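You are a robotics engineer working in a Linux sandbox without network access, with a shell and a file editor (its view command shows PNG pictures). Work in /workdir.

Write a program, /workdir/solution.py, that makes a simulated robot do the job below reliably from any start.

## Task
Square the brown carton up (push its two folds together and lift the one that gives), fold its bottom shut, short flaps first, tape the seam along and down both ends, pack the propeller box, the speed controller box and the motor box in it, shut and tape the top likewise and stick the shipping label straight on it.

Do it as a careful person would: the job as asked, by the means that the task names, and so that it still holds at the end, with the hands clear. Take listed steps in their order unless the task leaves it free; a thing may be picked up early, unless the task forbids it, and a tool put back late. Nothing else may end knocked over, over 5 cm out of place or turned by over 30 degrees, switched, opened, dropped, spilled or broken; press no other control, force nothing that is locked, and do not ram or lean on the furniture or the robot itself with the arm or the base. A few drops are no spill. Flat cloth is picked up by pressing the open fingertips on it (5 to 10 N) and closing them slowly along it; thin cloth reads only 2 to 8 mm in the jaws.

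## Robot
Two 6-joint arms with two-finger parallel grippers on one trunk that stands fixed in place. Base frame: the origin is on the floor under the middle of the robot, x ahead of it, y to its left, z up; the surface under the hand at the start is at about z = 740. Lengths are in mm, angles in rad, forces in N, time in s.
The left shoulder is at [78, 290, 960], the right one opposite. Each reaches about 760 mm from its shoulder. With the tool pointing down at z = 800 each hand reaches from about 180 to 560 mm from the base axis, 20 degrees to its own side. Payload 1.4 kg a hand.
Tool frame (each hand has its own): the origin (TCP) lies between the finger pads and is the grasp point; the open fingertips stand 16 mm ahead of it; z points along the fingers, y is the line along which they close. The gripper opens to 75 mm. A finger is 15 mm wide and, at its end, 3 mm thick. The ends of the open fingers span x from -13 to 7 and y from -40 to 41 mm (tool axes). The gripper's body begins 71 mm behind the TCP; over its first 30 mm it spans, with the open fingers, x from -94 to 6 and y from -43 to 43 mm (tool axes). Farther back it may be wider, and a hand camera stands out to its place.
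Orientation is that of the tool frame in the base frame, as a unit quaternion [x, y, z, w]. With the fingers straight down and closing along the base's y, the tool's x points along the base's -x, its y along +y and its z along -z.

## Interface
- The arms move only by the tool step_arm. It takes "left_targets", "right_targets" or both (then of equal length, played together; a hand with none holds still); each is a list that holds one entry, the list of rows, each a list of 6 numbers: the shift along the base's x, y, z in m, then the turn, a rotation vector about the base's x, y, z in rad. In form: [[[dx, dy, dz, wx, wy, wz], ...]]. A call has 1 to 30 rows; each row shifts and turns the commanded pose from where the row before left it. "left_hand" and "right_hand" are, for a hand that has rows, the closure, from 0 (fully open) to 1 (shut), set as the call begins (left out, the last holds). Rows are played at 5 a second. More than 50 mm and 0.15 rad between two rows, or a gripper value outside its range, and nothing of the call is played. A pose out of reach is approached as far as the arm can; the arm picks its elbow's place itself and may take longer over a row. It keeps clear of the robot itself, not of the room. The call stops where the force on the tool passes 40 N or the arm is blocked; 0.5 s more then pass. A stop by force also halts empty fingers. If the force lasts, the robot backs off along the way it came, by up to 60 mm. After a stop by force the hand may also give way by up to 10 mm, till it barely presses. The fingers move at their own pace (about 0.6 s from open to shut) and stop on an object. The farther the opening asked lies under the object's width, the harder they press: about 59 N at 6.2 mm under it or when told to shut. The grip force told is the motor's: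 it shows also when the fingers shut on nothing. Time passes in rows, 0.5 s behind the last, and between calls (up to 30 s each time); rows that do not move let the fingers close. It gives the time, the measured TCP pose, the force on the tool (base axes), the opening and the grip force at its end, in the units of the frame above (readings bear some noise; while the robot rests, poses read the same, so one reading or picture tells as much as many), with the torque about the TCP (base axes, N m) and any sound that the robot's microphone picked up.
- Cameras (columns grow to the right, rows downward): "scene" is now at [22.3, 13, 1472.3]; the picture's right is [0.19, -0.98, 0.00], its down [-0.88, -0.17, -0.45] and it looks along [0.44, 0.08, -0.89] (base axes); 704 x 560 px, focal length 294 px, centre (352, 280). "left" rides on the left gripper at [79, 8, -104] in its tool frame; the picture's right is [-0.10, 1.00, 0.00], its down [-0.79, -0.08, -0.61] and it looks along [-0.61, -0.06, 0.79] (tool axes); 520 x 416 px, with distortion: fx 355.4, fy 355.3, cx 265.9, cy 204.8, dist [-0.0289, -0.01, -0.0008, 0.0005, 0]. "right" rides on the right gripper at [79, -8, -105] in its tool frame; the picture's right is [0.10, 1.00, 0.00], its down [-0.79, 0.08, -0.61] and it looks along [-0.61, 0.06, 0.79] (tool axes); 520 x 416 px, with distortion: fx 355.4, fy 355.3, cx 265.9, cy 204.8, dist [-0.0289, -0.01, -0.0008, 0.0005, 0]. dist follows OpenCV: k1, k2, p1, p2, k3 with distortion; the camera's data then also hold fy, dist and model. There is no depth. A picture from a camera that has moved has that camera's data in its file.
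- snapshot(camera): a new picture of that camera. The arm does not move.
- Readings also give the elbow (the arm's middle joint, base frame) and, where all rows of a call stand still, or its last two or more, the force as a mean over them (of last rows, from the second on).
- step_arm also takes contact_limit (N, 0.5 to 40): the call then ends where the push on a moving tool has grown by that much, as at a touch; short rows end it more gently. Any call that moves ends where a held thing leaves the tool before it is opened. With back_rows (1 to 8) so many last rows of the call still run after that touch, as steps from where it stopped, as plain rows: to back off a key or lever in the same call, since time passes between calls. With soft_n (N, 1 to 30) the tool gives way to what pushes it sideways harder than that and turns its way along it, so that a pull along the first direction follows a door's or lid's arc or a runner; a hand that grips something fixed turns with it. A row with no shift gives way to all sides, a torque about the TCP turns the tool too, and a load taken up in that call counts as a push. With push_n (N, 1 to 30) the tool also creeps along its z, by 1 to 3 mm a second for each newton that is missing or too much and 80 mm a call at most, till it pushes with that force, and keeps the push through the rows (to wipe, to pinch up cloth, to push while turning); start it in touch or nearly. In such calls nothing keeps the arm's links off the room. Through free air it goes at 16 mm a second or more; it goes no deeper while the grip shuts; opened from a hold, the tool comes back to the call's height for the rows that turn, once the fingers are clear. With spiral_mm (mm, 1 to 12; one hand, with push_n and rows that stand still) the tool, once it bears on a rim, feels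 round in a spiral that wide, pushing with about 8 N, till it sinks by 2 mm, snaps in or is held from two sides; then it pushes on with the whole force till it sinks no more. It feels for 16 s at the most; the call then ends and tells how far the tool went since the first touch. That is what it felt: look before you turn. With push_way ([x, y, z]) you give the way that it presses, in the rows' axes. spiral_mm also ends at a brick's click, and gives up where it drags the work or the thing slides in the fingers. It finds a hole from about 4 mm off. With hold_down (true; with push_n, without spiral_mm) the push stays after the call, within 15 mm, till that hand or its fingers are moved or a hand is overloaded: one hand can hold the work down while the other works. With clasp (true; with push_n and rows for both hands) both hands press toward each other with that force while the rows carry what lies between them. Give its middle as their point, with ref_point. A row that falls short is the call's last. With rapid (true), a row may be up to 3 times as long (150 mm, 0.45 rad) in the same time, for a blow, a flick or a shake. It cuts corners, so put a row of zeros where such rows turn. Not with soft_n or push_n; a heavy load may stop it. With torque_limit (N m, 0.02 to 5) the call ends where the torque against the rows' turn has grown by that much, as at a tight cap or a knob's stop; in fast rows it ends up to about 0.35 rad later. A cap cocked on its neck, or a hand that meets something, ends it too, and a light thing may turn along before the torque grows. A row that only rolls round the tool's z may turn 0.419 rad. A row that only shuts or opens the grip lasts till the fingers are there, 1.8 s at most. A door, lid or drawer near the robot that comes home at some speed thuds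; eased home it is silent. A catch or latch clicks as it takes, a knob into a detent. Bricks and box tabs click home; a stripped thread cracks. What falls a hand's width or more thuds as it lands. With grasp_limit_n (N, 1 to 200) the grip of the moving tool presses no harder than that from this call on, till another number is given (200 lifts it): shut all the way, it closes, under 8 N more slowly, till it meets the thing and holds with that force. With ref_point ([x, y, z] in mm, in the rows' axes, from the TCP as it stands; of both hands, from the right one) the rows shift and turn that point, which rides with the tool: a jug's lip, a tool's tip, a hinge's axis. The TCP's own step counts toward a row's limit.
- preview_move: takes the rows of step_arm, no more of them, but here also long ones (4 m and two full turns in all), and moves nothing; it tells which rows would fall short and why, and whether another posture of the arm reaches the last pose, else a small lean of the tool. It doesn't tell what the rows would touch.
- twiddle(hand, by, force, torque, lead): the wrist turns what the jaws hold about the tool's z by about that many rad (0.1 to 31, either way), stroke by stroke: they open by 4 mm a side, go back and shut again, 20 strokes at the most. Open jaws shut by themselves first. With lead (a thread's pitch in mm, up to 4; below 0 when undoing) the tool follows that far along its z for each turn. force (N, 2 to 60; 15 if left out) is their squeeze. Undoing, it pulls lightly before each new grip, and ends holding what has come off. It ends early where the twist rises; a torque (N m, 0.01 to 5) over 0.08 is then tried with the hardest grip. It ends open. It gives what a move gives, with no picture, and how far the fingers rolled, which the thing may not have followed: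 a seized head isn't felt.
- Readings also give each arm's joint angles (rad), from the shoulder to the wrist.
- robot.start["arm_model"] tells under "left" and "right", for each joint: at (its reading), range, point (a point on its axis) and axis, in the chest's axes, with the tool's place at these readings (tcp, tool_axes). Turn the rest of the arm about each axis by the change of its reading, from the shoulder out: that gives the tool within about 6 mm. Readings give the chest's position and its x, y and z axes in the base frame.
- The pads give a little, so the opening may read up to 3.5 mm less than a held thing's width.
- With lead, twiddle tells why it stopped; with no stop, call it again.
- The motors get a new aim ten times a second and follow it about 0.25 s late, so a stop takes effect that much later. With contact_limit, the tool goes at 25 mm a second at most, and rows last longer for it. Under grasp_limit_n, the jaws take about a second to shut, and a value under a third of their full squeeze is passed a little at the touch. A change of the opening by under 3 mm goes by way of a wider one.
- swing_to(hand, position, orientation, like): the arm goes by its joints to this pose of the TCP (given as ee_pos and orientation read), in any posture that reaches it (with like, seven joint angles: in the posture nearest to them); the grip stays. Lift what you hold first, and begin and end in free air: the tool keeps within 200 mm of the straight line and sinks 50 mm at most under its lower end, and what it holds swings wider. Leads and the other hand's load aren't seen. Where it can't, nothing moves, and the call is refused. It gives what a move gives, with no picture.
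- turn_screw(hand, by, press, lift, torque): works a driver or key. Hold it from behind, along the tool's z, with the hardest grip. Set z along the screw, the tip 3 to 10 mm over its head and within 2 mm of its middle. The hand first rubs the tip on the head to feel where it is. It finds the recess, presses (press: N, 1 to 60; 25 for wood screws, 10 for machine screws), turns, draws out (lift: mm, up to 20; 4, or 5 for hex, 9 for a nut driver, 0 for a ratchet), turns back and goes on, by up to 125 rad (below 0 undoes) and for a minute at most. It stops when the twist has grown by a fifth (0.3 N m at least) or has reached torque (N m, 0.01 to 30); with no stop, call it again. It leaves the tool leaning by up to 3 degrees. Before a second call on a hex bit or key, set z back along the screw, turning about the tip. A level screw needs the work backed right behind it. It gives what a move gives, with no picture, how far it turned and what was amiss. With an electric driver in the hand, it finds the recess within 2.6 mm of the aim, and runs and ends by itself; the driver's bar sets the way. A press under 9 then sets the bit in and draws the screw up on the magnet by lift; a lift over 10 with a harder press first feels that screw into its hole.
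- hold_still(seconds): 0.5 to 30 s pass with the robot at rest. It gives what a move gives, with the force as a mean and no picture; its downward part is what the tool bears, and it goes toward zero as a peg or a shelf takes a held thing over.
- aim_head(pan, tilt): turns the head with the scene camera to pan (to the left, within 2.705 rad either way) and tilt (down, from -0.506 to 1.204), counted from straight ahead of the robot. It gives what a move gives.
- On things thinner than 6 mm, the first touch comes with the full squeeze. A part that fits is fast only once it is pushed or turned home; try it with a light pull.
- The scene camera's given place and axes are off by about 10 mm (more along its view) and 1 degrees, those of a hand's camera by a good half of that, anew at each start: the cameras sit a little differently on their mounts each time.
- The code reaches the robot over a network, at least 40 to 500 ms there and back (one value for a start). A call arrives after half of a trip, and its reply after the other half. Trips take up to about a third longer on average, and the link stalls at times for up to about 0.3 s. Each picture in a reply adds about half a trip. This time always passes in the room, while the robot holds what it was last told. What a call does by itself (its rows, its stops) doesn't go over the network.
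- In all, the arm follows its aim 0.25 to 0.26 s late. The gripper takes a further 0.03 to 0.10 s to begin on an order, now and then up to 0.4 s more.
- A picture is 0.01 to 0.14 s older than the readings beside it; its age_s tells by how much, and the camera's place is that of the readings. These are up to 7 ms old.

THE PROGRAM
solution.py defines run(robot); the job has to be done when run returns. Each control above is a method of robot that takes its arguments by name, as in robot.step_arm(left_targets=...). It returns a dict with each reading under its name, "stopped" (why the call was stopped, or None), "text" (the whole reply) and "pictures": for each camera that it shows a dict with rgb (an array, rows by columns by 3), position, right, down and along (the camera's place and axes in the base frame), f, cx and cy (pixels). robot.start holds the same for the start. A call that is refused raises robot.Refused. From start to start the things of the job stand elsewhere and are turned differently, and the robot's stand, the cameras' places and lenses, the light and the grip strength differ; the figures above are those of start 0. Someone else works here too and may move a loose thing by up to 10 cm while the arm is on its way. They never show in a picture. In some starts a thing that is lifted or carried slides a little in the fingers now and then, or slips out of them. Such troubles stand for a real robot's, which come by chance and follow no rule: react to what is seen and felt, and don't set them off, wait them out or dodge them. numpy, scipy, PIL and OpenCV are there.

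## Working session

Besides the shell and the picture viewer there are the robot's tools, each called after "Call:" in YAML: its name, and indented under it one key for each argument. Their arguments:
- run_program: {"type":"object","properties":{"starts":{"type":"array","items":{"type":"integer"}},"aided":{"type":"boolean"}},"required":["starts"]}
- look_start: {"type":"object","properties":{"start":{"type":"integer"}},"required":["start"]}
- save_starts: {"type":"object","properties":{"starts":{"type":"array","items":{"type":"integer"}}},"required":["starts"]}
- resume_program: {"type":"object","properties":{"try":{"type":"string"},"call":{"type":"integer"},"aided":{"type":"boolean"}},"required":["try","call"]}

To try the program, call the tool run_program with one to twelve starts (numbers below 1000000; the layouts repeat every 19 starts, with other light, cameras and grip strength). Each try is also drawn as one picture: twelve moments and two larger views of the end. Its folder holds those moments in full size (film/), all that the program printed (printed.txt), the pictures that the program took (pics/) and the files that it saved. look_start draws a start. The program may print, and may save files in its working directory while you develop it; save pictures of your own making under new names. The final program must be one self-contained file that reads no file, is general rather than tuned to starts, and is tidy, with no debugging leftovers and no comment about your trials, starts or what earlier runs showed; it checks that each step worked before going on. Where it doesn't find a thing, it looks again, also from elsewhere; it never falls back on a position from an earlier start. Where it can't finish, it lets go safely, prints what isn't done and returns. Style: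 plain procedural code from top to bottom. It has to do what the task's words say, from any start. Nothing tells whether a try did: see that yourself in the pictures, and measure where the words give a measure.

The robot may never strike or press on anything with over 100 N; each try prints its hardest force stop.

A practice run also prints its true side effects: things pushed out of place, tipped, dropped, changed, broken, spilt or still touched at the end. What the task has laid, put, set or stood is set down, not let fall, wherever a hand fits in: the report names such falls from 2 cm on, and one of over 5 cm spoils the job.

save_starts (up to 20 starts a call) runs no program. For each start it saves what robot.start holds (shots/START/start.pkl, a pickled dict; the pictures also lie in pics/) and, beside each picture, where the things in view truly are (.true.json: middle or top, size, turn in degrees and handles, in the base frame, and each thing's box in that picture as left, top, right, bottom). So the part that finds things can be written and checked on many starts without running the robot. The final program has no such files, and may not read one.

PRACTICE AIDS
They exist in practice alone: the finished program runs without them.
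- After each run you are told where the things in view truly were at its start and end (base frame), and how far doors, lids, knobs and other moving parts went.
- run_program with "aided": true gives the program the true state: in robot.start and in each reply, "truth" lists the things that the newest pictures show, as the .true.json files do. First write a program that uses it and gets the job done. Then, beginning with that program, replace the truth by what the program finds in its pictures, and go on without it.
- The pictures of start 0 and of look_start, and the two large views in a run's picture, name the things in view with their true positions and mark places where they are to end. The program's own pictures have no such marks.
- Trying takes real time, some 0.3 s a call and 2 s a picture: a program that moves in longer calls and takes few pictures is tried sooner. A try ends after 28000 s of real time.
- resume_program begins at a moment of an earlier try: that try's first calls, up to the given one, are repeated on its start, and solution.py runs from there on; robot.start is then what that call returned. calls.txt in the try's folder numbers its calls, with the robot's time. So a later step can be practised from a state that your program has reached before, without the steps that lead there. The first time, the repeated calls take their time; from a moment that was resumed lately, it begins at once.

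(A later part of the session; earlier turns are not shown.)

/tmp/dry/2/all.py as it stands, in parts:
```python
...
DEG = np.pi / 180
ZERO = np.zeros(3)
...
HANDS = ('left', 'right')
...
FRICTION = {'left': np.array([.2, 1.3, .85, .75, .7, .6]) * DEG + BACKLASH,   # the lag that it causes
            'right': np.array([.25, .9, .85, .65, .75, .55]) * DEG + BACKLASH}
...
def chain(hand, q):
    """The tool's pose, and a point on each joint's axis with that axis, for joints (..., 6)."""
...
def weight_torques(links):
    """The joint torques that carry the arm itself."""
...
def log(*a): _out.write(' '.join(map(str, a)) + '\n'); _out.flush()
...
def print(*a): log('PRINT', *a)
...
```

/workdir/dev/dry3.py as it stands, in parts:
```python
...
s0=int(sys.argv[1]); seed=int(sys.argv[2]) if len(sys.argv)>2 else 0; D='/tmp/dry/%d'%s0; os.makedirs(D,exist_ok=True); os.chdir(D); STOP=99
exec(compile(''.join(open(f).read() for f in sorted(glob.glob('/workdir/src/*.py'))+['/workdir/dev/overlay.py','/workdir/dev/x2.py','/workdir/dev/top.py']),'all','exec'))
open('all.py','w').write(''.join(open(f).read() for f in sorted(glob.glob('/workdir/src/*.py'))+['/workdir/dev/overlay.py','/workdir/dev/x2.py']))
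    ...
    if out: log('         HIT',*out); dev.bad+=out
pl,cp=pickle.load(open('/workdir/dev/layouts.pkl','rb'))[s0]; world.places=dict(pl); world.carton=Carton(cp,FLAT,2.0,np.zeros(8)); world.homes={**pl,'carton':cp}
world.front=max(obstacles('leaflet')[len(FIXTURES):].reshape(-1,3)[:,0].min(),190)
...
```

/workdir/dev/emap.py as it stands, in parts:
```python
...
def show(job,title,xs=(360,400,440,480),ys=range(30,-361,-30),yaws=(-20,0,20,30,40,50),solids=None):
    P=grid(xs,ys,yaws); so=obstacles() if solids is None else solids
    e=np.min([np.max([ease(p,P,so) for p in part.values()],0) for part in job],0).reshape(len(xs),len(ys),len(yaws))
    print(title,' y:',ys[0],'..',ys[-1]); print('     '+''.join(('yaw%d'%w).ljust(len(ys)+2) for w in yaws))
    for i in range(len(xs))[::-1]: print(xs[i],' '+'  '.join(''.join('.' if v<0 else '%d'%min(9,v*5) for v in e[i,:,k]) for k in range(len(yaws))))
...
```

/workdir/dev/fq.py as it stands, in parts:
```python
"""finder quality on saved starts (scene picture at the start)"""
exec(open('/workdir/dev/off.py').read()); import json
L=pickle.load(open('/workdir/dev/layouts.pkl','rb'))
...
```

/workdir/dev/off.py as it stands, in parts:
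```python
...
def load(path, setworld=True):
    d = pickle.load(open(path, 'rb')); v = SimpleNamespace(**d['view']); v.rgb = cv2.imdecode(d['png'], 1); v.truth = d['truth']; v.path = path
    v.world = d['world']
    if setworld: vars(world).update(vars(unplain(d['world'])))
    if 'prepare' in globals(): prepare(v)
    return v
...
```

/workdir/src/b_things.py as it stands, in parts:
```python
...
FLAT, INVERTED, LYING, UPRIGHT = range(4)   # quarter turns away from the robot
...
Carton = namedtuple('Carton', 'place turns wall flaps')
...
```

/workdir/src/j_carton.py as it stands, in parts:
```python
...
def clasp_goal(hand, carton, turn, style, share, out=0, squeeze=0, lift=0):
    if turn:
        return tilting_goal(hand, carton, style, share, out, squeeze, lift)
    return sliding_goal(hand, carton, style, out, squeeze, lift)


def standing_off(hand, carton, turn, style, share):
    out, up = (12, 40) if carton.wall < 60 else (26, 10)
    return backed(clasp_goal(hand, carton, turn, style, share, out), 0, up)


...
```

```bash
cd /workdir; sed -n '/^ 179  >> carry/,/^STEP 4/p' runs/048_start0/out.txt | grep -v "FIND\|park\|approach" | cut -c1-130 | sed 's/  */ /g; s/\[ /[/g'
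```

```text
 179 >> carry turning [440. -140. -8.]
 ease max 0.83 at [395. -90. -2.], n>0.7: 2 of 150
 ease max 1.25 at [395. -190. -14.], n>0.7: 115 of 150
 182 496 work l [466. -54. 814.] e [0.3 -0.2 1.7] [-0.4 -0.4 0.2] F [-0.5 0.3 -0.3] w0
 182 496 work r [396. -286. 814.] e [-3. -0.4 -0.1] [0.3 0.3 -0.3] F [0.8 1.2 -1.9] w0
 183 498 settle r [396. -286. 814.] e [0.2 -0.4 0.1] [-0.4 -0.1 0. ] F [-0.3 -0.4 0.9] w0
 184 500 work l [463. -63. 814.] e [-1. -2.4 1.2] [-0.5 -0.2 -0.1] F [-0.5 -0.1 0.2] w0
 184 500 work r [399. -276. 814.] e [1.8 0.3 0.9] [-0.1 -0.3 0.2] F [-0.1 0.4 0.7] w0
 185 501 work l [463. -63. 814.] e [-0.6 -2.4 1.3] [-0.4 -0.3 -0.1] F [-0.8 -1.3 0.2] w0
 185 501 work r [399. -276. 814.] e [1.6 0.7 0.4] [-0.2 -0.1 0.1] F [0.1 1.1 1.4] w0
 186 505 work l [399. -4. 814.] e [-6.2 -1.6 -3.6] [-0.4 0.9 -0.7] F [0.1 -1.2 0.6] w0
 186 505 work r [391. -226. 814.] e [-0.5 2.4 1.5] [0.3 0.2 0.4] F [0.2 1.3 0.5] w0
 187 507 work l [399. -4. 814.] e [-5.8 -1.7 -3.6] [-0.2 0.6 -0.5] F [-0. -0.6 1.4] w0
 187 507 work r [391. -226. 814.] e [-0.6 3. 1.9] [0.6 0.1 0.4] F [0.2 1.3 0.2] w0
 188 509 work l [399. 6. 814.] e [-0. 1.6 -3.1] [0. 0. 0.3] F [-0.5 -0.1 0.1] w0
 188 509 work r [391. -236. 814.] e [-1.7 1.2 -0.5] [0.2 0.3 0.3] F [0.2 -0.4 0.4] w0
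 189 510 work l [400. 22. 824.] e [-0.5 2. -2.2] [0.1 -0. 0.3] F [-0.4 -0.1 0.2] w0
 189 510 work r [390. -252. 824.] e [-1.8 0.5 -1.8] [-0.2 0.5 0. ] F [0. -0.6 1.2] w0
 191 SEEN T0 [409.8 -117.4 -3. ] wall 88 flaps [3 0 1 2 1 1 0 0] q 0.7193512694006637
 TRUE T0 [413.2 -118. -2.2] wall 90 flaps [3 0 0 0 1 0 0 0] known 01110110 res 0.9 err [-3.4 0.6 -0.8]
 ease max 0.33 at [409.8 -117.4 -3. ], n>0.7: 0 of 1
 ease max 0.83 at [395. -90. -2.], n>0.7: 2 of 150
 ease max 1.25 at [395. -190. -14.], n>0.7: 115 of 150
 191 >> carry turning [440. -140. -8.]
 ease max 0.83 at [395. -90. -2.], n>0.7: 2 of 150
 ease max 1.25 at [395. -190. -14.], n>0.7: 115 of 150
 194 529 work l [416. 3. 814.] e [-0.4 1.2 -2.4] [0. 0.3 -0. ] F [-0. -0.5 -0.3] w0
 194 529 work r [403. -238. 814.] e [-3.4 0.5 0.7] [0.2 0.1 0. ] F [0.2 0.3 -0.8] w0
 195 531 settle r [403. -238. 814.] e [1.4 -1.6 -0.9] [-0.4 0. -0.4] F [-0.1 0.3 0.2] w0
 196 532 settle l [416. 3. 814.] e [2.5 0.3 -0. ] [-0.2 -0.4 0.2] F [-0.4 -0.2 -0.3] w0
 197 534 work l [416. -7. 814.] e [0.4 -3.1 1.7] [-0.7 -0.5 -0.1] F [-0.5 0.1 0.3] w0
 197 534 work r [404. -228. 814.] e [-0.9 -0.5 -2.3] [-0.1 0.5 -0.1] F [0.1 1.1 0.4] w0
 198 536 work l [416. -7. 814.] e [0.8 -4.2 2.3] [-0.8 -0.7 -0.2] F [-0.6 -0.6 0.7] w0
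 198 536 work r [404. -228. 814.] e [-1.3 -0.2 -2.9] [-0.2 0.6 -0.2] F [-0. 1.8 1.1] w0
 199 539 work l [399. -4. 814.] e [-1.1 -3.3 0.1] [-0.9 -0.2 -0.6] F [-0.3 -1.2 0.1] w0
 199 539 work r [391. -226. 814.] e [-1.3 -0. -2.9] [-0.1 0.3 -0.3] F [-0.4 1.9 1. ] w0
 200 540 work l [399. -4. 814.] e [-1.1 -3.3 0.6] [-1. -0.3 -0.6] F [-0.4 -1.2 -0. ] w0
 200 540 work r [391. -226. 814.] e [-2. -0. -3.3] [-0.1 0.3 -0.2] F [-0.4 1.9 1.1] w0
 201 542 work l [399. 6. 814.] e [1.8 -2.3 -0.9] [-0.2 -0.8 0. ] F [-0.8 1.6 1.6] w0
 201 542 work r [391. -236. 814.] e [1. -1.1 1.6] [-0.3 -0.1 0.1] F [0.3 0.3 -0.3] w0
 202 544 work l [400. 22. 824.] e [-1.1 0.9 -1.4] [0.1 -0.2 0.1] F [-0.3 0.5 0.6] w0
 202 544 work r [390. -252. 824.] e [-0.5 -0.9 -2.5] [-0.1 0.4 -0.2] F [-0. 0.2 0.3] w0
 204 SEEN T0 [408.2 -112.8 -2.4] wall 87 flaps [3 1 1 3 1 1 0 1] q 0.7239195409812483
 TRUE T0 [411.5 -114.6 -1.8] wall 90 flaps [3 0 0 0 1 0 0 1] known 01110110 res 0.8 err [-3.3 1.8 -0.6]
 ease max 0.45 at [408.2 -112.8 -2.4], n>0.7: 0 of 1
 ease max 0.83 at [395. -90. -2.], n>0.7: 2 of 150
 ease max 1.25 at [395. -190. -14.], n>0.7: 115 of 150
 << arrange [(66, 86), (62, 76), None]
 204 >> carry <lambda> [380. -130. 0.] 1
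 ease max 1.25 at [335. -180. -6.], n>0.7: 121 of 150
 ease max 0.45 at [335. -180. -6.], n>0.7: 0 of 150
 207 565 work l [401. 6. 831.] e [0.5 1.4 -3.5] [0. 0.3 0. ] F [-0.2 -0.6 -0.2] w52
 207 565 work r [391. -231. 831.] e [-5.6 0.3 -2.7] [0.2 1. 0.2] F [4.3 2.6 -1.3] w52
 208 566 settle l [401. 6. 831.] e [-2.2 2.9 -1.5] [0.2 0.3 0.2] F [3.1 -2.9 -1.7] w52
 208 566 settle r [391. -231. 831.] e [4.5 -0.5 2.5] [-0.3 -0.6 -0.5] F [-4.3 -2.5 1.6] w52
 209 568 settle l [401. 6. 831.] e [3.3 -1.8 4.8] [-0.4 -0.4 0.2] F [-2.3 1.9 1.2] w52
 209 568 settle r [391. -231. 831.] e [-3.6 1.5 -2.3] [-0. 0.7 0. ] F [-1. -1.1 0.8] w52
 210 569 settle l [401. 6. 831.] e [-4.4 3.9 -8.7] [0.9 1.3 0.1] F [2.6 -2.3 -0.9] w52
 210 569 settle r [391. -231. 831.] e [3.6 -1.4 2.1] [-0.1 -0.6 -0.1] F [0.2 0.5 -0.3] w52
 211 571 settle l [401. 6. 831.] e [2.9 -3.9 9.1] [-1.1 -0.8 -0.4] F [-1.3 1.2 0.3] w52
 211 571 settle r [391. -231. 831.] e [-5.2 1.6 -2.8] [0.1 0.6 0.4] F [2. 0.9 -0.8] w52
 212 573 work l [401. -4. 831.] e [3.1 -3. 12.2] [-1.3 -1.5 -0.1] F [-0.1 -1. -0.7] w52
 212 573 work r [392. -221. 831.] e [-5. -0.1 -3.9] [0.2 1.2 -0.3] F [1.7 2.1 -0.5] w52
 213 575 work l [401. -4. 831.] e [3.7 -3.4 13. ] [-1.3 -1.7 0.1] F [-0.8 -4.2 -0.3] w52
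 213 575 work r [392. -221. 831.] e [-4.7 -1. -4.2] [0. 1.1 -0.7] F [0.9 5.7 -0.4] w52
 215 586 work l [398. -21. 881.] e [1.2 -6. 7. ] [-1.4 -1.6 -0.6] F [-0.4 -3. 0.6] w52
 215 586 work r [398. -239. 881.] e [15.4 1.9 3.2] [1.5 -3.5 -1.2] F [-2.7 5.1 -1.2] w52
 216 588 work l [398. -21. 866.] e [0.5 -5.7 13.4] [-2. -0.4 -0.4] F [0.4 -5. -2.2] w52
 216 588 work r [398. -239. 866.] e [8.6 3.2 3.9] [1.7 -2.1 -1.4] F [-2. 5.2 -2.1] w52
 217 590 work l [398. -11. 871.] e [-1.3 -0.8 0.3] [-0.1 0.2 -0.3] F [0.3 0.1 -0. ] w52
 217 590 work r [398. -249. 871.] e [2.9 -0.4 -2.2] [0. -0.9 -0.4] F [-1. 0.2 0.3] w52
 218 592 work l [398. 5. 881.] e [-1.6 -0.8 0. ] [0.1 -0.2 -0.1] F [0.1 0.8 0.7] w52
 218 592 work r [398. -265. 881.] e [2.6 -1. -3.2] [-0.4 -0.8 -0.3] F [-0.8 0. 1. ] w52
 220 SEEN T1 [434.8 -123. 15.3] wall 77 flaps [3 2 1 2 1 1 0 1] q 0.724249379968593
 TRUE T1 [436.5 -120.9 15.7] wall 77 flaps [0 1 0 1 1 0 0 1] known 11111100 res 0.9 err [-1.7 -2. -0.5]
CHECKPOINT step 4 call 221
STEP 4 fold the short bottom flaps cpu 131
```

```bash
cd /workdir; cat > /tmp/w9.py <<'E'
exec(open('/workdir/dev/off.py').read()); exec(open('/workdir/dev/emap.py').read()); exec(open('/workdir/dev/top.py').read())
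import builtins; print=builtins.print
L=pickle.load(open('/workdir/dev/layouts.pkl','rb'))
tubes = [Carton(ZERO, t, 90.0, np.repeat([90.0 * (t > INVERTED), 0], 4)) for t in range(4)]
xs=(340,360,380,400,420,440,460,480); ys=range(-140,-361,-20); yaws=(-32,-26,-20,-14,-8,-2)
def tjob(c,span):
    def poses(hand,first):
        st=(first,span)
        return [{hand: clasp_goal(hand,c,1,st,s,squeeze=4,lift=l)} for s,l in ((0,0),(1,0),(.5,25))]+[{hand:standing_off(hand,c,1,st,s)} for s in (0,1)]
    return [{f:poses(h,f) for f in range(10,87,4)} for h in HANDS]
for span in (76,60,40,0):
    show(tjob(tubes[0],span),'turn 0 span %d'%span,xs,ys,yaws)
for span in (60,40,0):
    show(tjob(tubes[2],span),'turn 2 span %d'%span,xs,ys,yaws)
E
time python3 /tmp/w9.py
```

```text
turn 0 span 76  y: -140 .. -360
     yaw-32        yaw-26        yaw-20        yaw-14        yaw-8         yaw-2         
480  ............  ............  ............  22130.......  54341.......  323.........
460  ............  ............  .01.........  4324230.....  54531.......  342.........
440  ............  ............  02212.......  55332.......  5430........  530.........
420  ............  0.00........  221120......  3333........  341.........  40..........
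400  ............  100000......  11010.......  112.........  23..........  1...........
380  0...........  0...........  ............  .0..........  1...........  ............
360  0...........  ............  ............  ............  0...........  ............
340  ............  ............  ............  ............  ............  ............
turn 0 span 60  y: -140 .. -360
     yaw-32        yaw-26        yaw-20        yaw-14        yaw-8         yaw-2         
480  ............  6431........  66666530....  6666652.....  66652.......  652.........
460  10..........  655642......  666666410...  666653......  66630.......  640.........
440  55320.......  66666641....  6666641.....  66662.......  6640........  62..........
420  6645530.....  6666663.....  666650......  6663........  651.........  40..........
400  66554441....  665444......  66551.......  664.........  63..........  1...........
380  5544431.....  55444.......  5552........  550.........  5...........  ............
360  443331......  43330.......  433.........  43..........  2...........  ............
340  23210.......  3331........  431.........  40..........  0...........  ............
turn 0 span 40  y: -140 .. -360
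     yaw-32        yaw-26        yaw-20        yaw-14        yaw-8         yaw-2         
480  66666642....  6666666663..  666666630...  6666630.....  66630.......  630.........
460  6666666640..  6666666641..  66666641....  666651......  6662........  62..........
440  66666666630.  666666630...  6666641.....  66662.......  664.........  51..........
420  6666666630..  66666640....  666661......  6663........  651.........  4...........
400  666666630...  6666651.....  66663.......  6651........  63..........  1...........
380  66666641....  666662......  66650.......  663.........  61..........  ............
360  4666651.....  66663.......  6662........  661.........  4...........  ............
340  233330......  66650.......  6640........  64..........  2...........  ............
turn 0 span 0  y: -140 .. -360
     yaw-32        yaw-26        yaw-20        yaw-14        yaw-8         yaw-2         
480  666666666664  666666666533  66666665340.  666666431...  6666432.....  66533.......
460  666666666653  6666666652.0  666666520...  6666530.....  66641.......  652.........
440  666666666520  666666652...  6666662.....  666630......  6641........  630.........
420  6666666652..  66666663....  6666640.....  66651.......  663.........  40..........
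400  666666652...  6666663.....  666651......  6663........  651.........  3...........
380  66666652....  6666640.....  66662.......  6650........  63..........  2...........
360  4666661.....  666640......  6663........  662.........  61..........  0...........
340  233330......  66650......1  6650........  65......0...  4...........  .....0......
turn 2 span 60  y: -140 .. -360
     yaw-32        yaw-26        yaw-20        yaw-14        yaw-8         yaw-2         
480  ............  666420......  66666652....  6666652.....  66652.......  652.........
460  4310........  6666652.....  666666410...  666653......  66630.......  640.........
440  666531......  666666630...  6666641.....  66662.......  6640........  62..........
420  66666630....  6666663.....  666650......  6663........  651.........  40..........
400  66666663....  6666640.....  66662.......  664.........  63..........  1...........
380  6666663.....  666661......  6664........  662.........  50..........  ............
360  4666640.....  66663.......  6661........  65..........  4...........  ............
340  233330......  6664........  663.........  63..........  2...........  ............
turn 2 span 40  y: -140 .. -360
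     yaw-32        yaw-26        yaw-20        yaw-14        yaw-8         yaw-2         
480  666666630...  66666666640.  666666630...  6666630.....  66630.......  630.........
460  6666666651..  6666666641..  66666641....  666651......  6662........  62..........
440  66666666641.  666666641...  6666651.....  66662.......  664.........  51..........
420  6666666651..  66666662....  666663......  66640.......  651.........  4...........
400  666666652...  6666663.....  666641......  6662........  640.........  1...........
380  66666652....  6666640.....  66662.......  6650........  63..........  1...........
360  4666661.....  666640......  6663........  662.........  61..........  0...........
340  233330......  66650.......  6650........  65..........  4...........  ............
turn 2 span 0  y: -140 .. -360
     yaw-32        yaw-26        yaw-20        yaw-14        yaw-8         yaw-2         
480  666666666640  666666666532  6666666532..  666666430...  6666431.....  66532.......
460  666666666653  6666666652.0  666666520...  6666530.....  66641.......  652.........
440  666666666520  666666652...  6666662.....  666630......  6641........  62..........
420  6666666652..  66666663....  6666640.....  66651.......  663.........  40..........
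400  666666652...  6666663.....  666651......  6663........  651.........  3...........
380  66666652....  6666640.....  66662.......  6650........  63..........  2...........
360  4666661.....  666640......  6663.......0  662.........  61......1...  0...........
340  233330......  66650......1  6650......11  65......12.0  4......410..  .....02.0...
real	0m22.076s
user	0m19.424s
sys	0m2.690s
```

```bash
cd /workdir; f(){ grep -v "FIND\|park\|approach\|withdraw" | cut -c1-130 | sed 's/  */ /g; s/\[ /[/g; s/\] \[[^]]*\] F/] F/'; }; sed -n '/^ 143  >> carry/,/^ 167  >> carry/p' runs/048_start7/out.txt | f; sed -n '/^  89  >> carry/,/^ 107  >> carry/p' runs/048_start8/out.txt | f
```

```text
 143 >> carry squaring [435. -205. -8.]
 ease max 0.33 at [390. -255. -14.], n>0.7: 0 of 150
 ease max 1.25 at [390. -255. -14.], n>0.7: 116 of 150
 146 338 work l [356. -113. 750.] e [-0.1 -1.6 0.4] F [0.1 0.3 -0.1] w0
 146 338 work r [356. -489. 748.] e [-2.4 0.3 -0.8] F [0.3 0.4 0.4] w0
 147 339 work l [356. -113. 744.] e [-0.2 -0.5 -0.9] F [0. 0.2 -2.9] w0
 147 339 work r [356. -489. 742.] e [-2.6 1.3 -1. ] F [0.1 0.2 -2.6] w0
 148 341 work l [356. -123. 744.] e [-1.1 8.7 -1.8] F [-0.1 -2.2 -2.8] w0
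 148 341 work r [356. -479. 742.] e [-3. -7.9 -0.9] F [0.7 3. -1.7] w0
 149 342 work l [356. -123. 744.] e [-0.9 7.8 -1.4] F [-0.1 -4.6 -2.8] w0
 149 342 work r [356. -479. 742.] e [-2.4 -0. -1. ] F [0.2 3.8 -2.5] w0
 150 345 work l [454. -80. 744.] e [-52.5 -14.2 -2.6] F [7.5 -2.9 -7.8] w0
 150 345 work r [386. -430. 742.] e [8. -23.3 2.8] F [0.1 7.9 -0.8] w0
 151 347 work l [454. -80. 744.] e [-45.6 -11.5 -1.4] F [6.8 -3.4 -6.2] w0
 151 347 work r [386. -430. 742.] e [8.3 -20.9 2.8] F [0. 7.2 0.1] w0
 152 348 work l [456. -70. 750.] e [-3.5 -3. -5.5] F [0.1 0.9 1.3] w0
 152 348 work r [384. -440. 748.] e [-1. 0.1 -2.2] F [-0.2 -0.2 1.1] w0
 153 350 work l [456. -69. 784.] e [-3.1 -1.1 -6.5] F [0. 0.6 1.5] w0
 153 350 work r [384. -441. 782.] e [-1.3 2.2 -2.5] F [-0.6 -0.5 1.4] w0
 155 SEEN T0 [401.8 -262.3 -5. ] wall 2 flaps [2 -1 1 1 1 1 1 0] q 0.6948257796104914
 TRUE T0 [411.3 -260.5 -5. ] wall 2 flaps [0 0 0 0 1 0 0 0] known 11110110 res 1.0 err [-9.5 -1.9 0. ]
 ease max -0.28 at [401.8 -262.3 -5. ], n>0.7: 0 of 1
 ease max 0.33 at [390. -255. -14.], n>0.7: 0 of 150
 ease max 1.25 at [390. -255. -14.], n>0.7: 116 of 150
 155 >> carry squaring [435. -205. -8.]
 ease max 0.33 at [390. -255. -14.], n>0.7: 0 of 150
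 ease max 1.25 at [390. -255. -14.], n>0.7: 116 of 150
 158 369 work l [418. -75. 750.] e [-1.3 0.8 -2. ] F [-0.3 0.3 0.6] w0
 158 369 work r [385. -450. 748.] e [-1.2 0.5 -1.4] F [0.1 0.3 0.9] w0
 159 370 work l [418. -75. 744.] e [-1.8 0.3 -0.6] F [0.2 0.2 -3.1] w0
 159 370 work r [385. -450. 742.] e [-3.4 1.3 -1.3] F [0.2 0.3 -2.5] w0
 160 372 work l [417. -85. 744.] e [-1.8 8.7 -0.6] F [0.2 -2.2 -3.5] w0
 160 372 work r [386. -440. 742.] e [-3.4 -7.8 -0.9] F [0.6 3.2 -1.7] w0
 161 374 work l [417. -85. 744.] e [-1.9 7.8 -0.5] F [0.3 -4.7 -3.9] w0
 161 374 work r [386. -440. 742.] e [-1.7 0.3 -1. ] F [0.2 3.5 -2.4] w0
 162 376 work l [454. -80. 744.] e [-28.2 -2.1 -1.2] F [4.3 -3.8 -6.7] w0
 162 376 work r [386. -430. 742.] e [-3.1 -7. -1.2] F [0.8 5.1 -1.7] w0
 163 377 work l [454. -80. 744.] e [-27.7 -2. -1.1] F [4.2 -3.9 -5.1] w0
 163 377 work r [386. -430. 742.] e [-3.2 -6.7 -1.4] F [0.8 5.1 -0.1] w0
 164 379 work l [456. -70. 750.] e [-2.9 -3.6 -5.3] F [0.2 0.9 1.3] w0
 164 379 work r [384. -440. 748.] e [-1.6 1.1 -3.4] F [-0.5 -0.2 2.1] w0
 165 381 work l [456. -69. 784.] e [-2.9 -0.8 -5.1] F [-0. 0.6 1.1] w0
 165 381 work r [384. -441. 782.] e [0.5 1.3 -2.4] F [-0.6 -0.3 1.5] w0
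 167 SEEN T0 [406. -258.6 -6.9] wall 2 flaps [3 -1 1 2 1 1 1 -1] q 0.7066354076613063
 TRUE T0 [416. -257. -7.1] wall 2 flaps [0 0 0 0 1 0 0 -1] known 11110110 res 1.0 err [-10. -1.6 0.3]
 ease max -0.06 at [406. -258.6 -6.9], n>0.7: 0 of 1
 ease max 0.33 at [390. -255. -14.], n>0.7: 0 of 150
 ease max 1.25 at [390. -255. -14.], n>0.7: 117 of 150
 167 >> carry squaring [435. -205. -8.]
 89 >> carry squaring [435. -205. -8.]
 ease max 1.06 at [435. -205. -2.], n>0.7: 25 of 150
 ease max 1.25 at [390. -255. -14.], n>0.7: 150 of 150
 92 198 work l [301. 33. 747.] e [-3. 3.9 -4.5] F [-0.4 0.3 1.3] w0
 92 198 work r [479. -297. 748.] e [-0.4 0.5 -0.4] F [-0.2 -0.1 0.4] w0
 93 199 settle l [301. 33. 747.] e [2.4 -2.1 3. ] F [0.2 -0.7 -1.8] w0
 94 201 settle l [301. 33. 747.] e [-4.7 2. -4.7] F [-0.1 1.9 3.8] w0
 95 202 settle l [301. 33. 747.] e [2.8 -4.3 3.8] F [0.3 0.7 0.4] w0
 96 203 settle l [301. 33. 747.] e [-5.3 1.8 -2.5] F [0.5 0.8 1.8] w0
 97 205 work l [301. 33. 741.] e [-5.1 2.8 -1. ] F [0.5 -0.8 -4.3] w0
 97 205 work r [479. -297. 742.] e [-0.2 0.7 1.2] F [0. -0.2 -3.4] w0
 98 206 work l [305. 25. 741.] e [-9.5 10.9 -1.1] F [1.6 -5.9 -10.4] w0
 98 206 work r [475. -288. 742.] e [4.6 -7.8 0.9] F [-1. 2.6 -2.8] w0
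 99 208 work l [305. 25. 741.] e [-10. 10.5 -1. ] F [3. -7.8 -9.9] w0
 99 208 work r [475. -288. 742.] e [2.7 -6.3 0.3] F [-2.3 4.4 -2.6] w0
PRINT square the carton up: the hands do not hold the carton
 107 SEEN T0 [386.4 -126.4 27.3] wall 2 flaps [1 0 0 0 0 1 1 0] q 0.6745823889000926
 TRUE T0 [385.5 -126.4 27.4] wall 2 flaps [0 0 0 0 0 0 0 0] known 11100111 res 0.7 err [0.8 -0. -0.1]
 107 >> arrange squaring [435. -205. -8.]
 ease max -2.96 at [386.4 -126.4 27.3], n>0.7: 0 of 1
 ease max 1.07 at [435. -205. -2.], n>0.7: 25 of 150
 ease max 1.25 at [390. -255. -14.], n>0.7: 150 of 150
 107 >> carry squaring [435. -205. -8.]
```

```bash
cd /workdir; cat > /tmp/fr.py <<'E'
exec(open('/workdir/dev/off.py').read())
import builtins,re; print=builtins.print
np.set_printoptions(precision=2)
for run in ('048_start0','048_start1','048_start7','048_start8','044_start15','044_start8'):
    L={e[0]:e for e in pickle.load(open('/workdir/runs/%s/log.pkl'%run,'rb'))}
    T=open('/workdir/runs/%s/out.txt'%run).read()
    for h in HANDS:
        ns=[int(m) for m in re.findall(r'^ *(\d+) +\d+ (?:approach|park|take_stock|lookouts) %s \['%h[0],T,re.M)]
        D=[];S=[];G=[];n0=[]
        for n in ns:
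            e=L[n]; sent,wanted,drift,trim,cargo=e[4][h]
            if cargo or e[3]['stopped']: continue
            q=np.array(e[3][h+'_joint angles'])[[0,1,3,4,5,6]]
            D.append(sent-q); S.append(drift); G.append(weight_torques(chain(h,q))); n0.append(n)
        D,S,G,n0=map(np.array,(D,S,G,n0)); D/=DEG
        out=[]
        for j in range(6):
            ok=np.abs(S[:,j])>.99
            A=np.c_[S[ok,j],np.ones(ok.sum())]; x=least_squares(lambda x:A@x-D[ok,j],[0,0],loss='soft_l1',f_scale=.1).x; r=A@x-D[ok,j]
            A2=np.c_[A,S[ok,j]*np.abs(G[ok,j]),G[ok,j]]; x2=least_squares(lambda x:A2@x-D[ok,j],[0]*4,loss='soft_l1',f_scale=.1).x; r2=A2@x2-D[ok,j]
            out.append('%.2f%+.2f(%.2f>%.2f)'%(x[0],x[1],np.percentile(np.abs(r),80),np.percentile(np.abs(r2),80)))
            if j in(1,2): out[-1]+=str(x2)
        print(run[2:],h[0],len(D),' '.join(out))
print({h:FRICTION[h]/DEG for h in HANDS})
E
python3 /tmp/fr.py
```

```text
8_start0 l 63 0.22-0.09(0.21>0.21) 0.81+0.18(0.36>0.30)[-0.06  0.44  0.16  0.08] 0.86-0.38(0.51>0.46)[-3.08  3.04  0.77  0.66] 0.81+0.00(0.36>0.35) 0.76-0.04(0.25>0.17) 0.56-0.01(0.22>0.22)
8_start0 r 64 0.21+0.06(0.21>0.21) 0.90+0.27(0.46>0.37)[ 0.07 -0.14  0.12 -0.02] 0.84-0.18(0.39>0.39)[ 1.08 -1.14 -0.04 -0.19] 0.65-0.10(0.31>0.29) 0.75-0.15(0.28>0.23) 0.57+0.09(0.28>0.28)
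8_start1 l 68 0.16+0.29(0.40>0.40) 1.12+0.03(0.44>0.30)[ 0.13 -0.18  0.14  0.01] 0.89-0.25(0.56>0.51)[ 1.7  -1.71 -0.15 -0.28] 0.74-0.01(0.60>0.44) 0.64+0.23(0.27>0.23) 0.58+0.25(0.38>0.38)
8_start1 r 49 0.29+0.10(0.28>0.28) 0.82-0.09(0.32>0.19)[ 0.27 -0.22  0.1  -0.01] 0.79-0.12(0.26>0.27)[0.36 0.07 0.09 0.04] 0.65+0.04(0.30>0.30) 0.72-0.06(0.27>0.26) 0.54-0.03(0.27>0.27)
8_start7 l 136 0.29-0.12(0.29>0.29) 0.99+0.15(0.40>0.35)[0.28 0.17 0.11 0.04] 0.79-0.18(0.60>0.59)[-2.95  2.89  0.73  0.6 ] 0.65-0.03(0.41>0.40) 0.85-0.11(0.27>0.25) 0.62+0.02(0.34>0.34)
8_start7 r 130 0.34-0.09(0.25>0.25) 0.77+0.11(0.37>0.35)[ 0.25 -0.23  0.08 -0.03] 0.67-0.13(0.43>0.43)[-0.06 -0.06  0.15  0.01] 0.52-0.01(0.35>0.34) 0.73-0.19(0.25>0.23) 0.56-0.07(0.32>0.32)
8_start8 l 61 0.31-0.10(0.31>0.31) 0.93+0.08(0.41>0.33)[-0.04 -0.04  0.15  0.02] 0.80-0.14(0.52>0.52)[0.46 0.26 0.06 0.08] 0.67-0.12(0.54>0.50) 0.74-0.04(0.28>0.21) 0.62+0.00(0.31>0.31)
8_start8 r 52 0.39-0.04(0.25>0.25) 0.86+0.04(0.26>0.24)[0.35 0.16 0.1  0.04] 0.74-0.07(0.27>0.28)[0.36 0.19 0.08 0.05] 0.65-0.06(0.41>0.42) 0.76-0.09(0.34>0.23) 0.47+0.06(0.29>0.29)
4_start15 l 40 0.19-0.17(0.33>0.33) 0.83+0.29(0.76>0.45)[0.24 1.06 0.13 0.14] 0.70-0.34(0.79>0.70)[-0.13 -1.89  0.16 -0.3 ] 0.66-0.20(0.66>0.84) 0.57-0.33(0.53>0.55) 0.60+0.16(0.38>0.38)
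4_start15 r 42 0.27+0.13(0.50>0.50) 0.71+0.72(1.08>0.81)[-0.24  0.22  0.19 -0.05] 0.91-0.32(1.13>1.03)[ 2.03 -0.38 -0.22 -0.02] 0.38-0.16(0.84>0.77) 0.62+0.31(0.83>0.91) 0.59-0.02(0.82>0.82)
4_start8 l 49 0.41+0.14(0.30>0.30) 0.99+0.28(1.02>0.71)[-0.51  1.13  0.25  0.18] 0.62+0.09(0.61>0.53)[ 4.25 -3.67 -0.7  -0.72] 0.56-0.25(0.47>0.45) 0.66-0.20(0.78>0.75) 0.84-0.18(0.90>0.90)
4_start8 r 41 0.39-0.09(0.31>0.31) 0.89+0.15(0.72>0.58)[0.55 0.5  0.07 0.07] 0.57-0.04(0.59>0.58)[ 0.26 -0.07  0.07 -0.01] 0.65-0.18(0.60>0.47) 0.76-0.27(0.43>0.40) 0.47-0.14(0.40>0.40)
{'left': array([0.32, 1.35, 0.88, 0.79, 0.75, 0.64]), 'right': array([0.37, 0.95, 0.88, 0.69, 0.8 , 0.59])}
```

```bash
cd /workdir; cat > dev/f.sh <<'E'
#!/bin/bash
# f.sh out.txt from to : compact move log between two call numbers
awk -v a=$2 -v b=$3 '{ if ($1+0>0) n=$1+0; if (n>=a && n<=b) print }' $1 | grep -v "FIND\|park\|withdraw\|ease max" | cut -c1-140 | sed 's/  */ /g; s/\[ /[/g; s/ \]/]/g; s/\] \[[^]]*\] F/] F/; s/\.\([] ]\)/\1/g; s/known.*err/err/' | awk '{ if ($2+0>0 && $1+0>0) $2=""; print }'
E
chmod +x dev/f.sh; dev/f.sh runs/048_start8/out.txt 241 283; dev/f.sh runs/048_start7/out.txt 320 330
```

```text
242  approach r [521 -278 939] e [-0.6 0 -4.7] F [0.3 0.1 0.4] w22
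242  approach l [382 -120 1007] e [-3 -2.2 -3.8] F [0.3 1.1 0.7] w75
244  work l [382 -120 960] e [-0.8 -0.1 -1.5] F [0 0.7 0.2] w75
245  work l [382 -120 952] e [-4.8 5.9 -12.2] F [0.1 0.5 -6.5] w68
246  work l [382 -120 945] e [-5.5 7.9 -13.9] F [0 0.5 -7.7] w56
247  work l [382 -120 937] e [-5.3 7.9 -12.1] F [0.4 -0 -9.3] w45
248  work l [382 -120 928] e [-5 7.8 -15.3] F [-0.2 0.7 -8.9] w38
249  work l [382 -120 914] e [-5.4 5.8 -3.1] F [1.3 -1.2 -12.6] w34
250  work r [514 -270 859] e [-3 2 2.7] F [0.2 -0.2 0] w22
251  settle r [514 -270 859] e [1.4 0.8 1.3] F [-0.7 -0.3 -0.5] w22
252  settle r [514 -270 859] e [2.3 -0.7 -0.7] F [-0.3 -0.1 -0.1] w22
253  settle r [514 -270 859] e [1.7 -0.5 -1.1] F [-0.3 -0.1 -0.1] w22
254  settle r [514 -270 859] e [-1.5 0.6 -1.3] F [0.3 -0 0.3] w22
255  work r [503 -257 859] e [-1 -3 -7.3] F [1.3 0.8 1.1] w22
256  work l [382 -120 914] e [-5.1 5.5 -2.6] F [3 -3.1 -12.7] w34
256  work r [502 -256 859] e [1.2 -5 -10] F [-2.7 4.7 1.7] w22
 HEARD rip
257  work r [502 -256 903] e [3.3 -4.4 -11.1] F [-3.8 4.5 0.8] w22
258  work l [382 -120 914] e [-6.2 5 -2.6] F [1.6 -1.2 -12.8] w34
258  work r [502 -256 903] e [0.2 -2.3 -4.2] F [0.2 1.4 0.5] w22
259  work r [488 -241 921] e [11.3 -13.2 -5.8] F [-0.1 1.4 0.5] w22
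260  settle r [488 -241 921] e [8.6 -6.3 4] F [-0.7 0.3 -0.1] w22
 HEARD rip
261  settle r [488 -241 921] e [8.3 -5.6 3.4] F [-0.7 0.2 -0.2] w22
262  settle r [488 -241 921] e [8.1 -5.2 3.6] F [-0.7 0.2 -0.3] w22
263  settle r [488 -241 921] e [8.3 -4.9 4] F [-0.7 0.2 -0.4] w22
 HEARD rip
264  work r [488 -241 919] e [3.5 -21.6 -38.6] F [-1.9 0.7 0.9] w22
265  work r [451 -199 919] e [27.3 -61.2 -30.2] F [-4.1 5.1 0.3] w22
266  work l [382 -120 914] e [-3.6 2.2 0.1] F [1.4 -1.1 -1.1] w33
267  work l [369 -105 961] e [0.5 -0.6 -1.3] F [-0.2 0.3 0.5] w33
268  run_tape l [429 -85 949] e [-0.8 -0.1 -2.1] F [0.1 0.2 0.5] w0
269  work l [429 -85 910] e [2.3 -6.9 11.1] F [0.2 0.2 -1.6] w0
270  work l [429 -85 909] e [5.4 -9.6 8.8] F [-0.6 1.2 -12.2] w0
 HEARD snap
272  work r [367 -103 919] e [-13.5 -93.5 -15.3] F [1 6.7 -3.6] w22
 HEARD rip
273  work r [345 -78 899] e [7 -4.8 21.7] F [0.3 0.1 -4.3] w22
274  settle r [345 -78 899] e [8 -5 21.6] F [-0.2 -0 -4.4] w22
275  settle r [345 -78 899] e [9 -6 20.7] F [-1.2 -0.1 -4.2] w22
276  settle r [345 -78 899] e [9 -5.7 20.1] F [-0.5 -0.3 -4.7] w22
277  settle r [345 -78 899] e [9.6 -6.4 20] F [-0.8 -0.4 -4.8] w22
 HEARD rip
278  work l [429 -85 909] e [-0.4 -8.9 8.5] F [-1.4 2.3 -13] w0
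278  work r [348 -81 899] e [6.8 -63.4 18.9] F [1.7 -0.2 -2.3] w22
 HEARD snap
279  work r [348 -81 859] e [4.8 -106.6 44.6] F [1.2 2.4 -5.4] w22
280  work l [429 -85 909] e [1.7 -7.5 7.8] F [0 -0.2 -13.2] w0
280  work r [345 -78 859] e [20.8 -99.3 33.7] F [-0.2 6.9 -7.2] w23
281  work r [326 -56 959] e [-14.2 1.9 -28.8] F [-0.2 -0.6 5.1] w22
282  work l [431 -70 961] e [-3 -4.7 -1.6] F [0.4 0.9 0.2] w0
 282 >> put tape gun right [373.7 -692.3 9.4]
 321 SEEN T1 [412.6 -134.1 5.1] wall 88 flaps [37 86 -1 86 1 3 0 2] q 0.7123183787762283
 TRUE T1 [420.2 -131.2 5.3] wall 88 flaps [37 85 -1 88 0 0 0 2] err [-7.6 -2.9 -0.2]
 321 >> arrange <lambda> [380 -130 0]
 << arrange [('left', 74, 90), None]
322  approach l [471 16 975] e [-1.7 4.2 -3.1] F [0.3 -1.6 -0.7] w34
324  work l [477 -46 957] e [-2.5 2.3 -3.5] F [0 -0.3 -0.1] w34
325  bend_long_fl l [477 -46 957] e [-1.6 2 -2.1] F [-0 -0.3 -0.1] w2
326  work l [477 -46 957] e [-1.8 1.8 -4.6] F [-0 -0.3 -8.9] w2
 !! stopped in row 8 (left hand): the arm was blocked; the commanded pose is now the measured one
328  work l [429 -50 922] e [-0.7 4.5 -0.8] F [-0.3 1.1 0.1] w2
PRINT fold the long bottom flaps: stopped in row 8 (left hand): the arm was blocked; the commanded pose is now the measured one
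```

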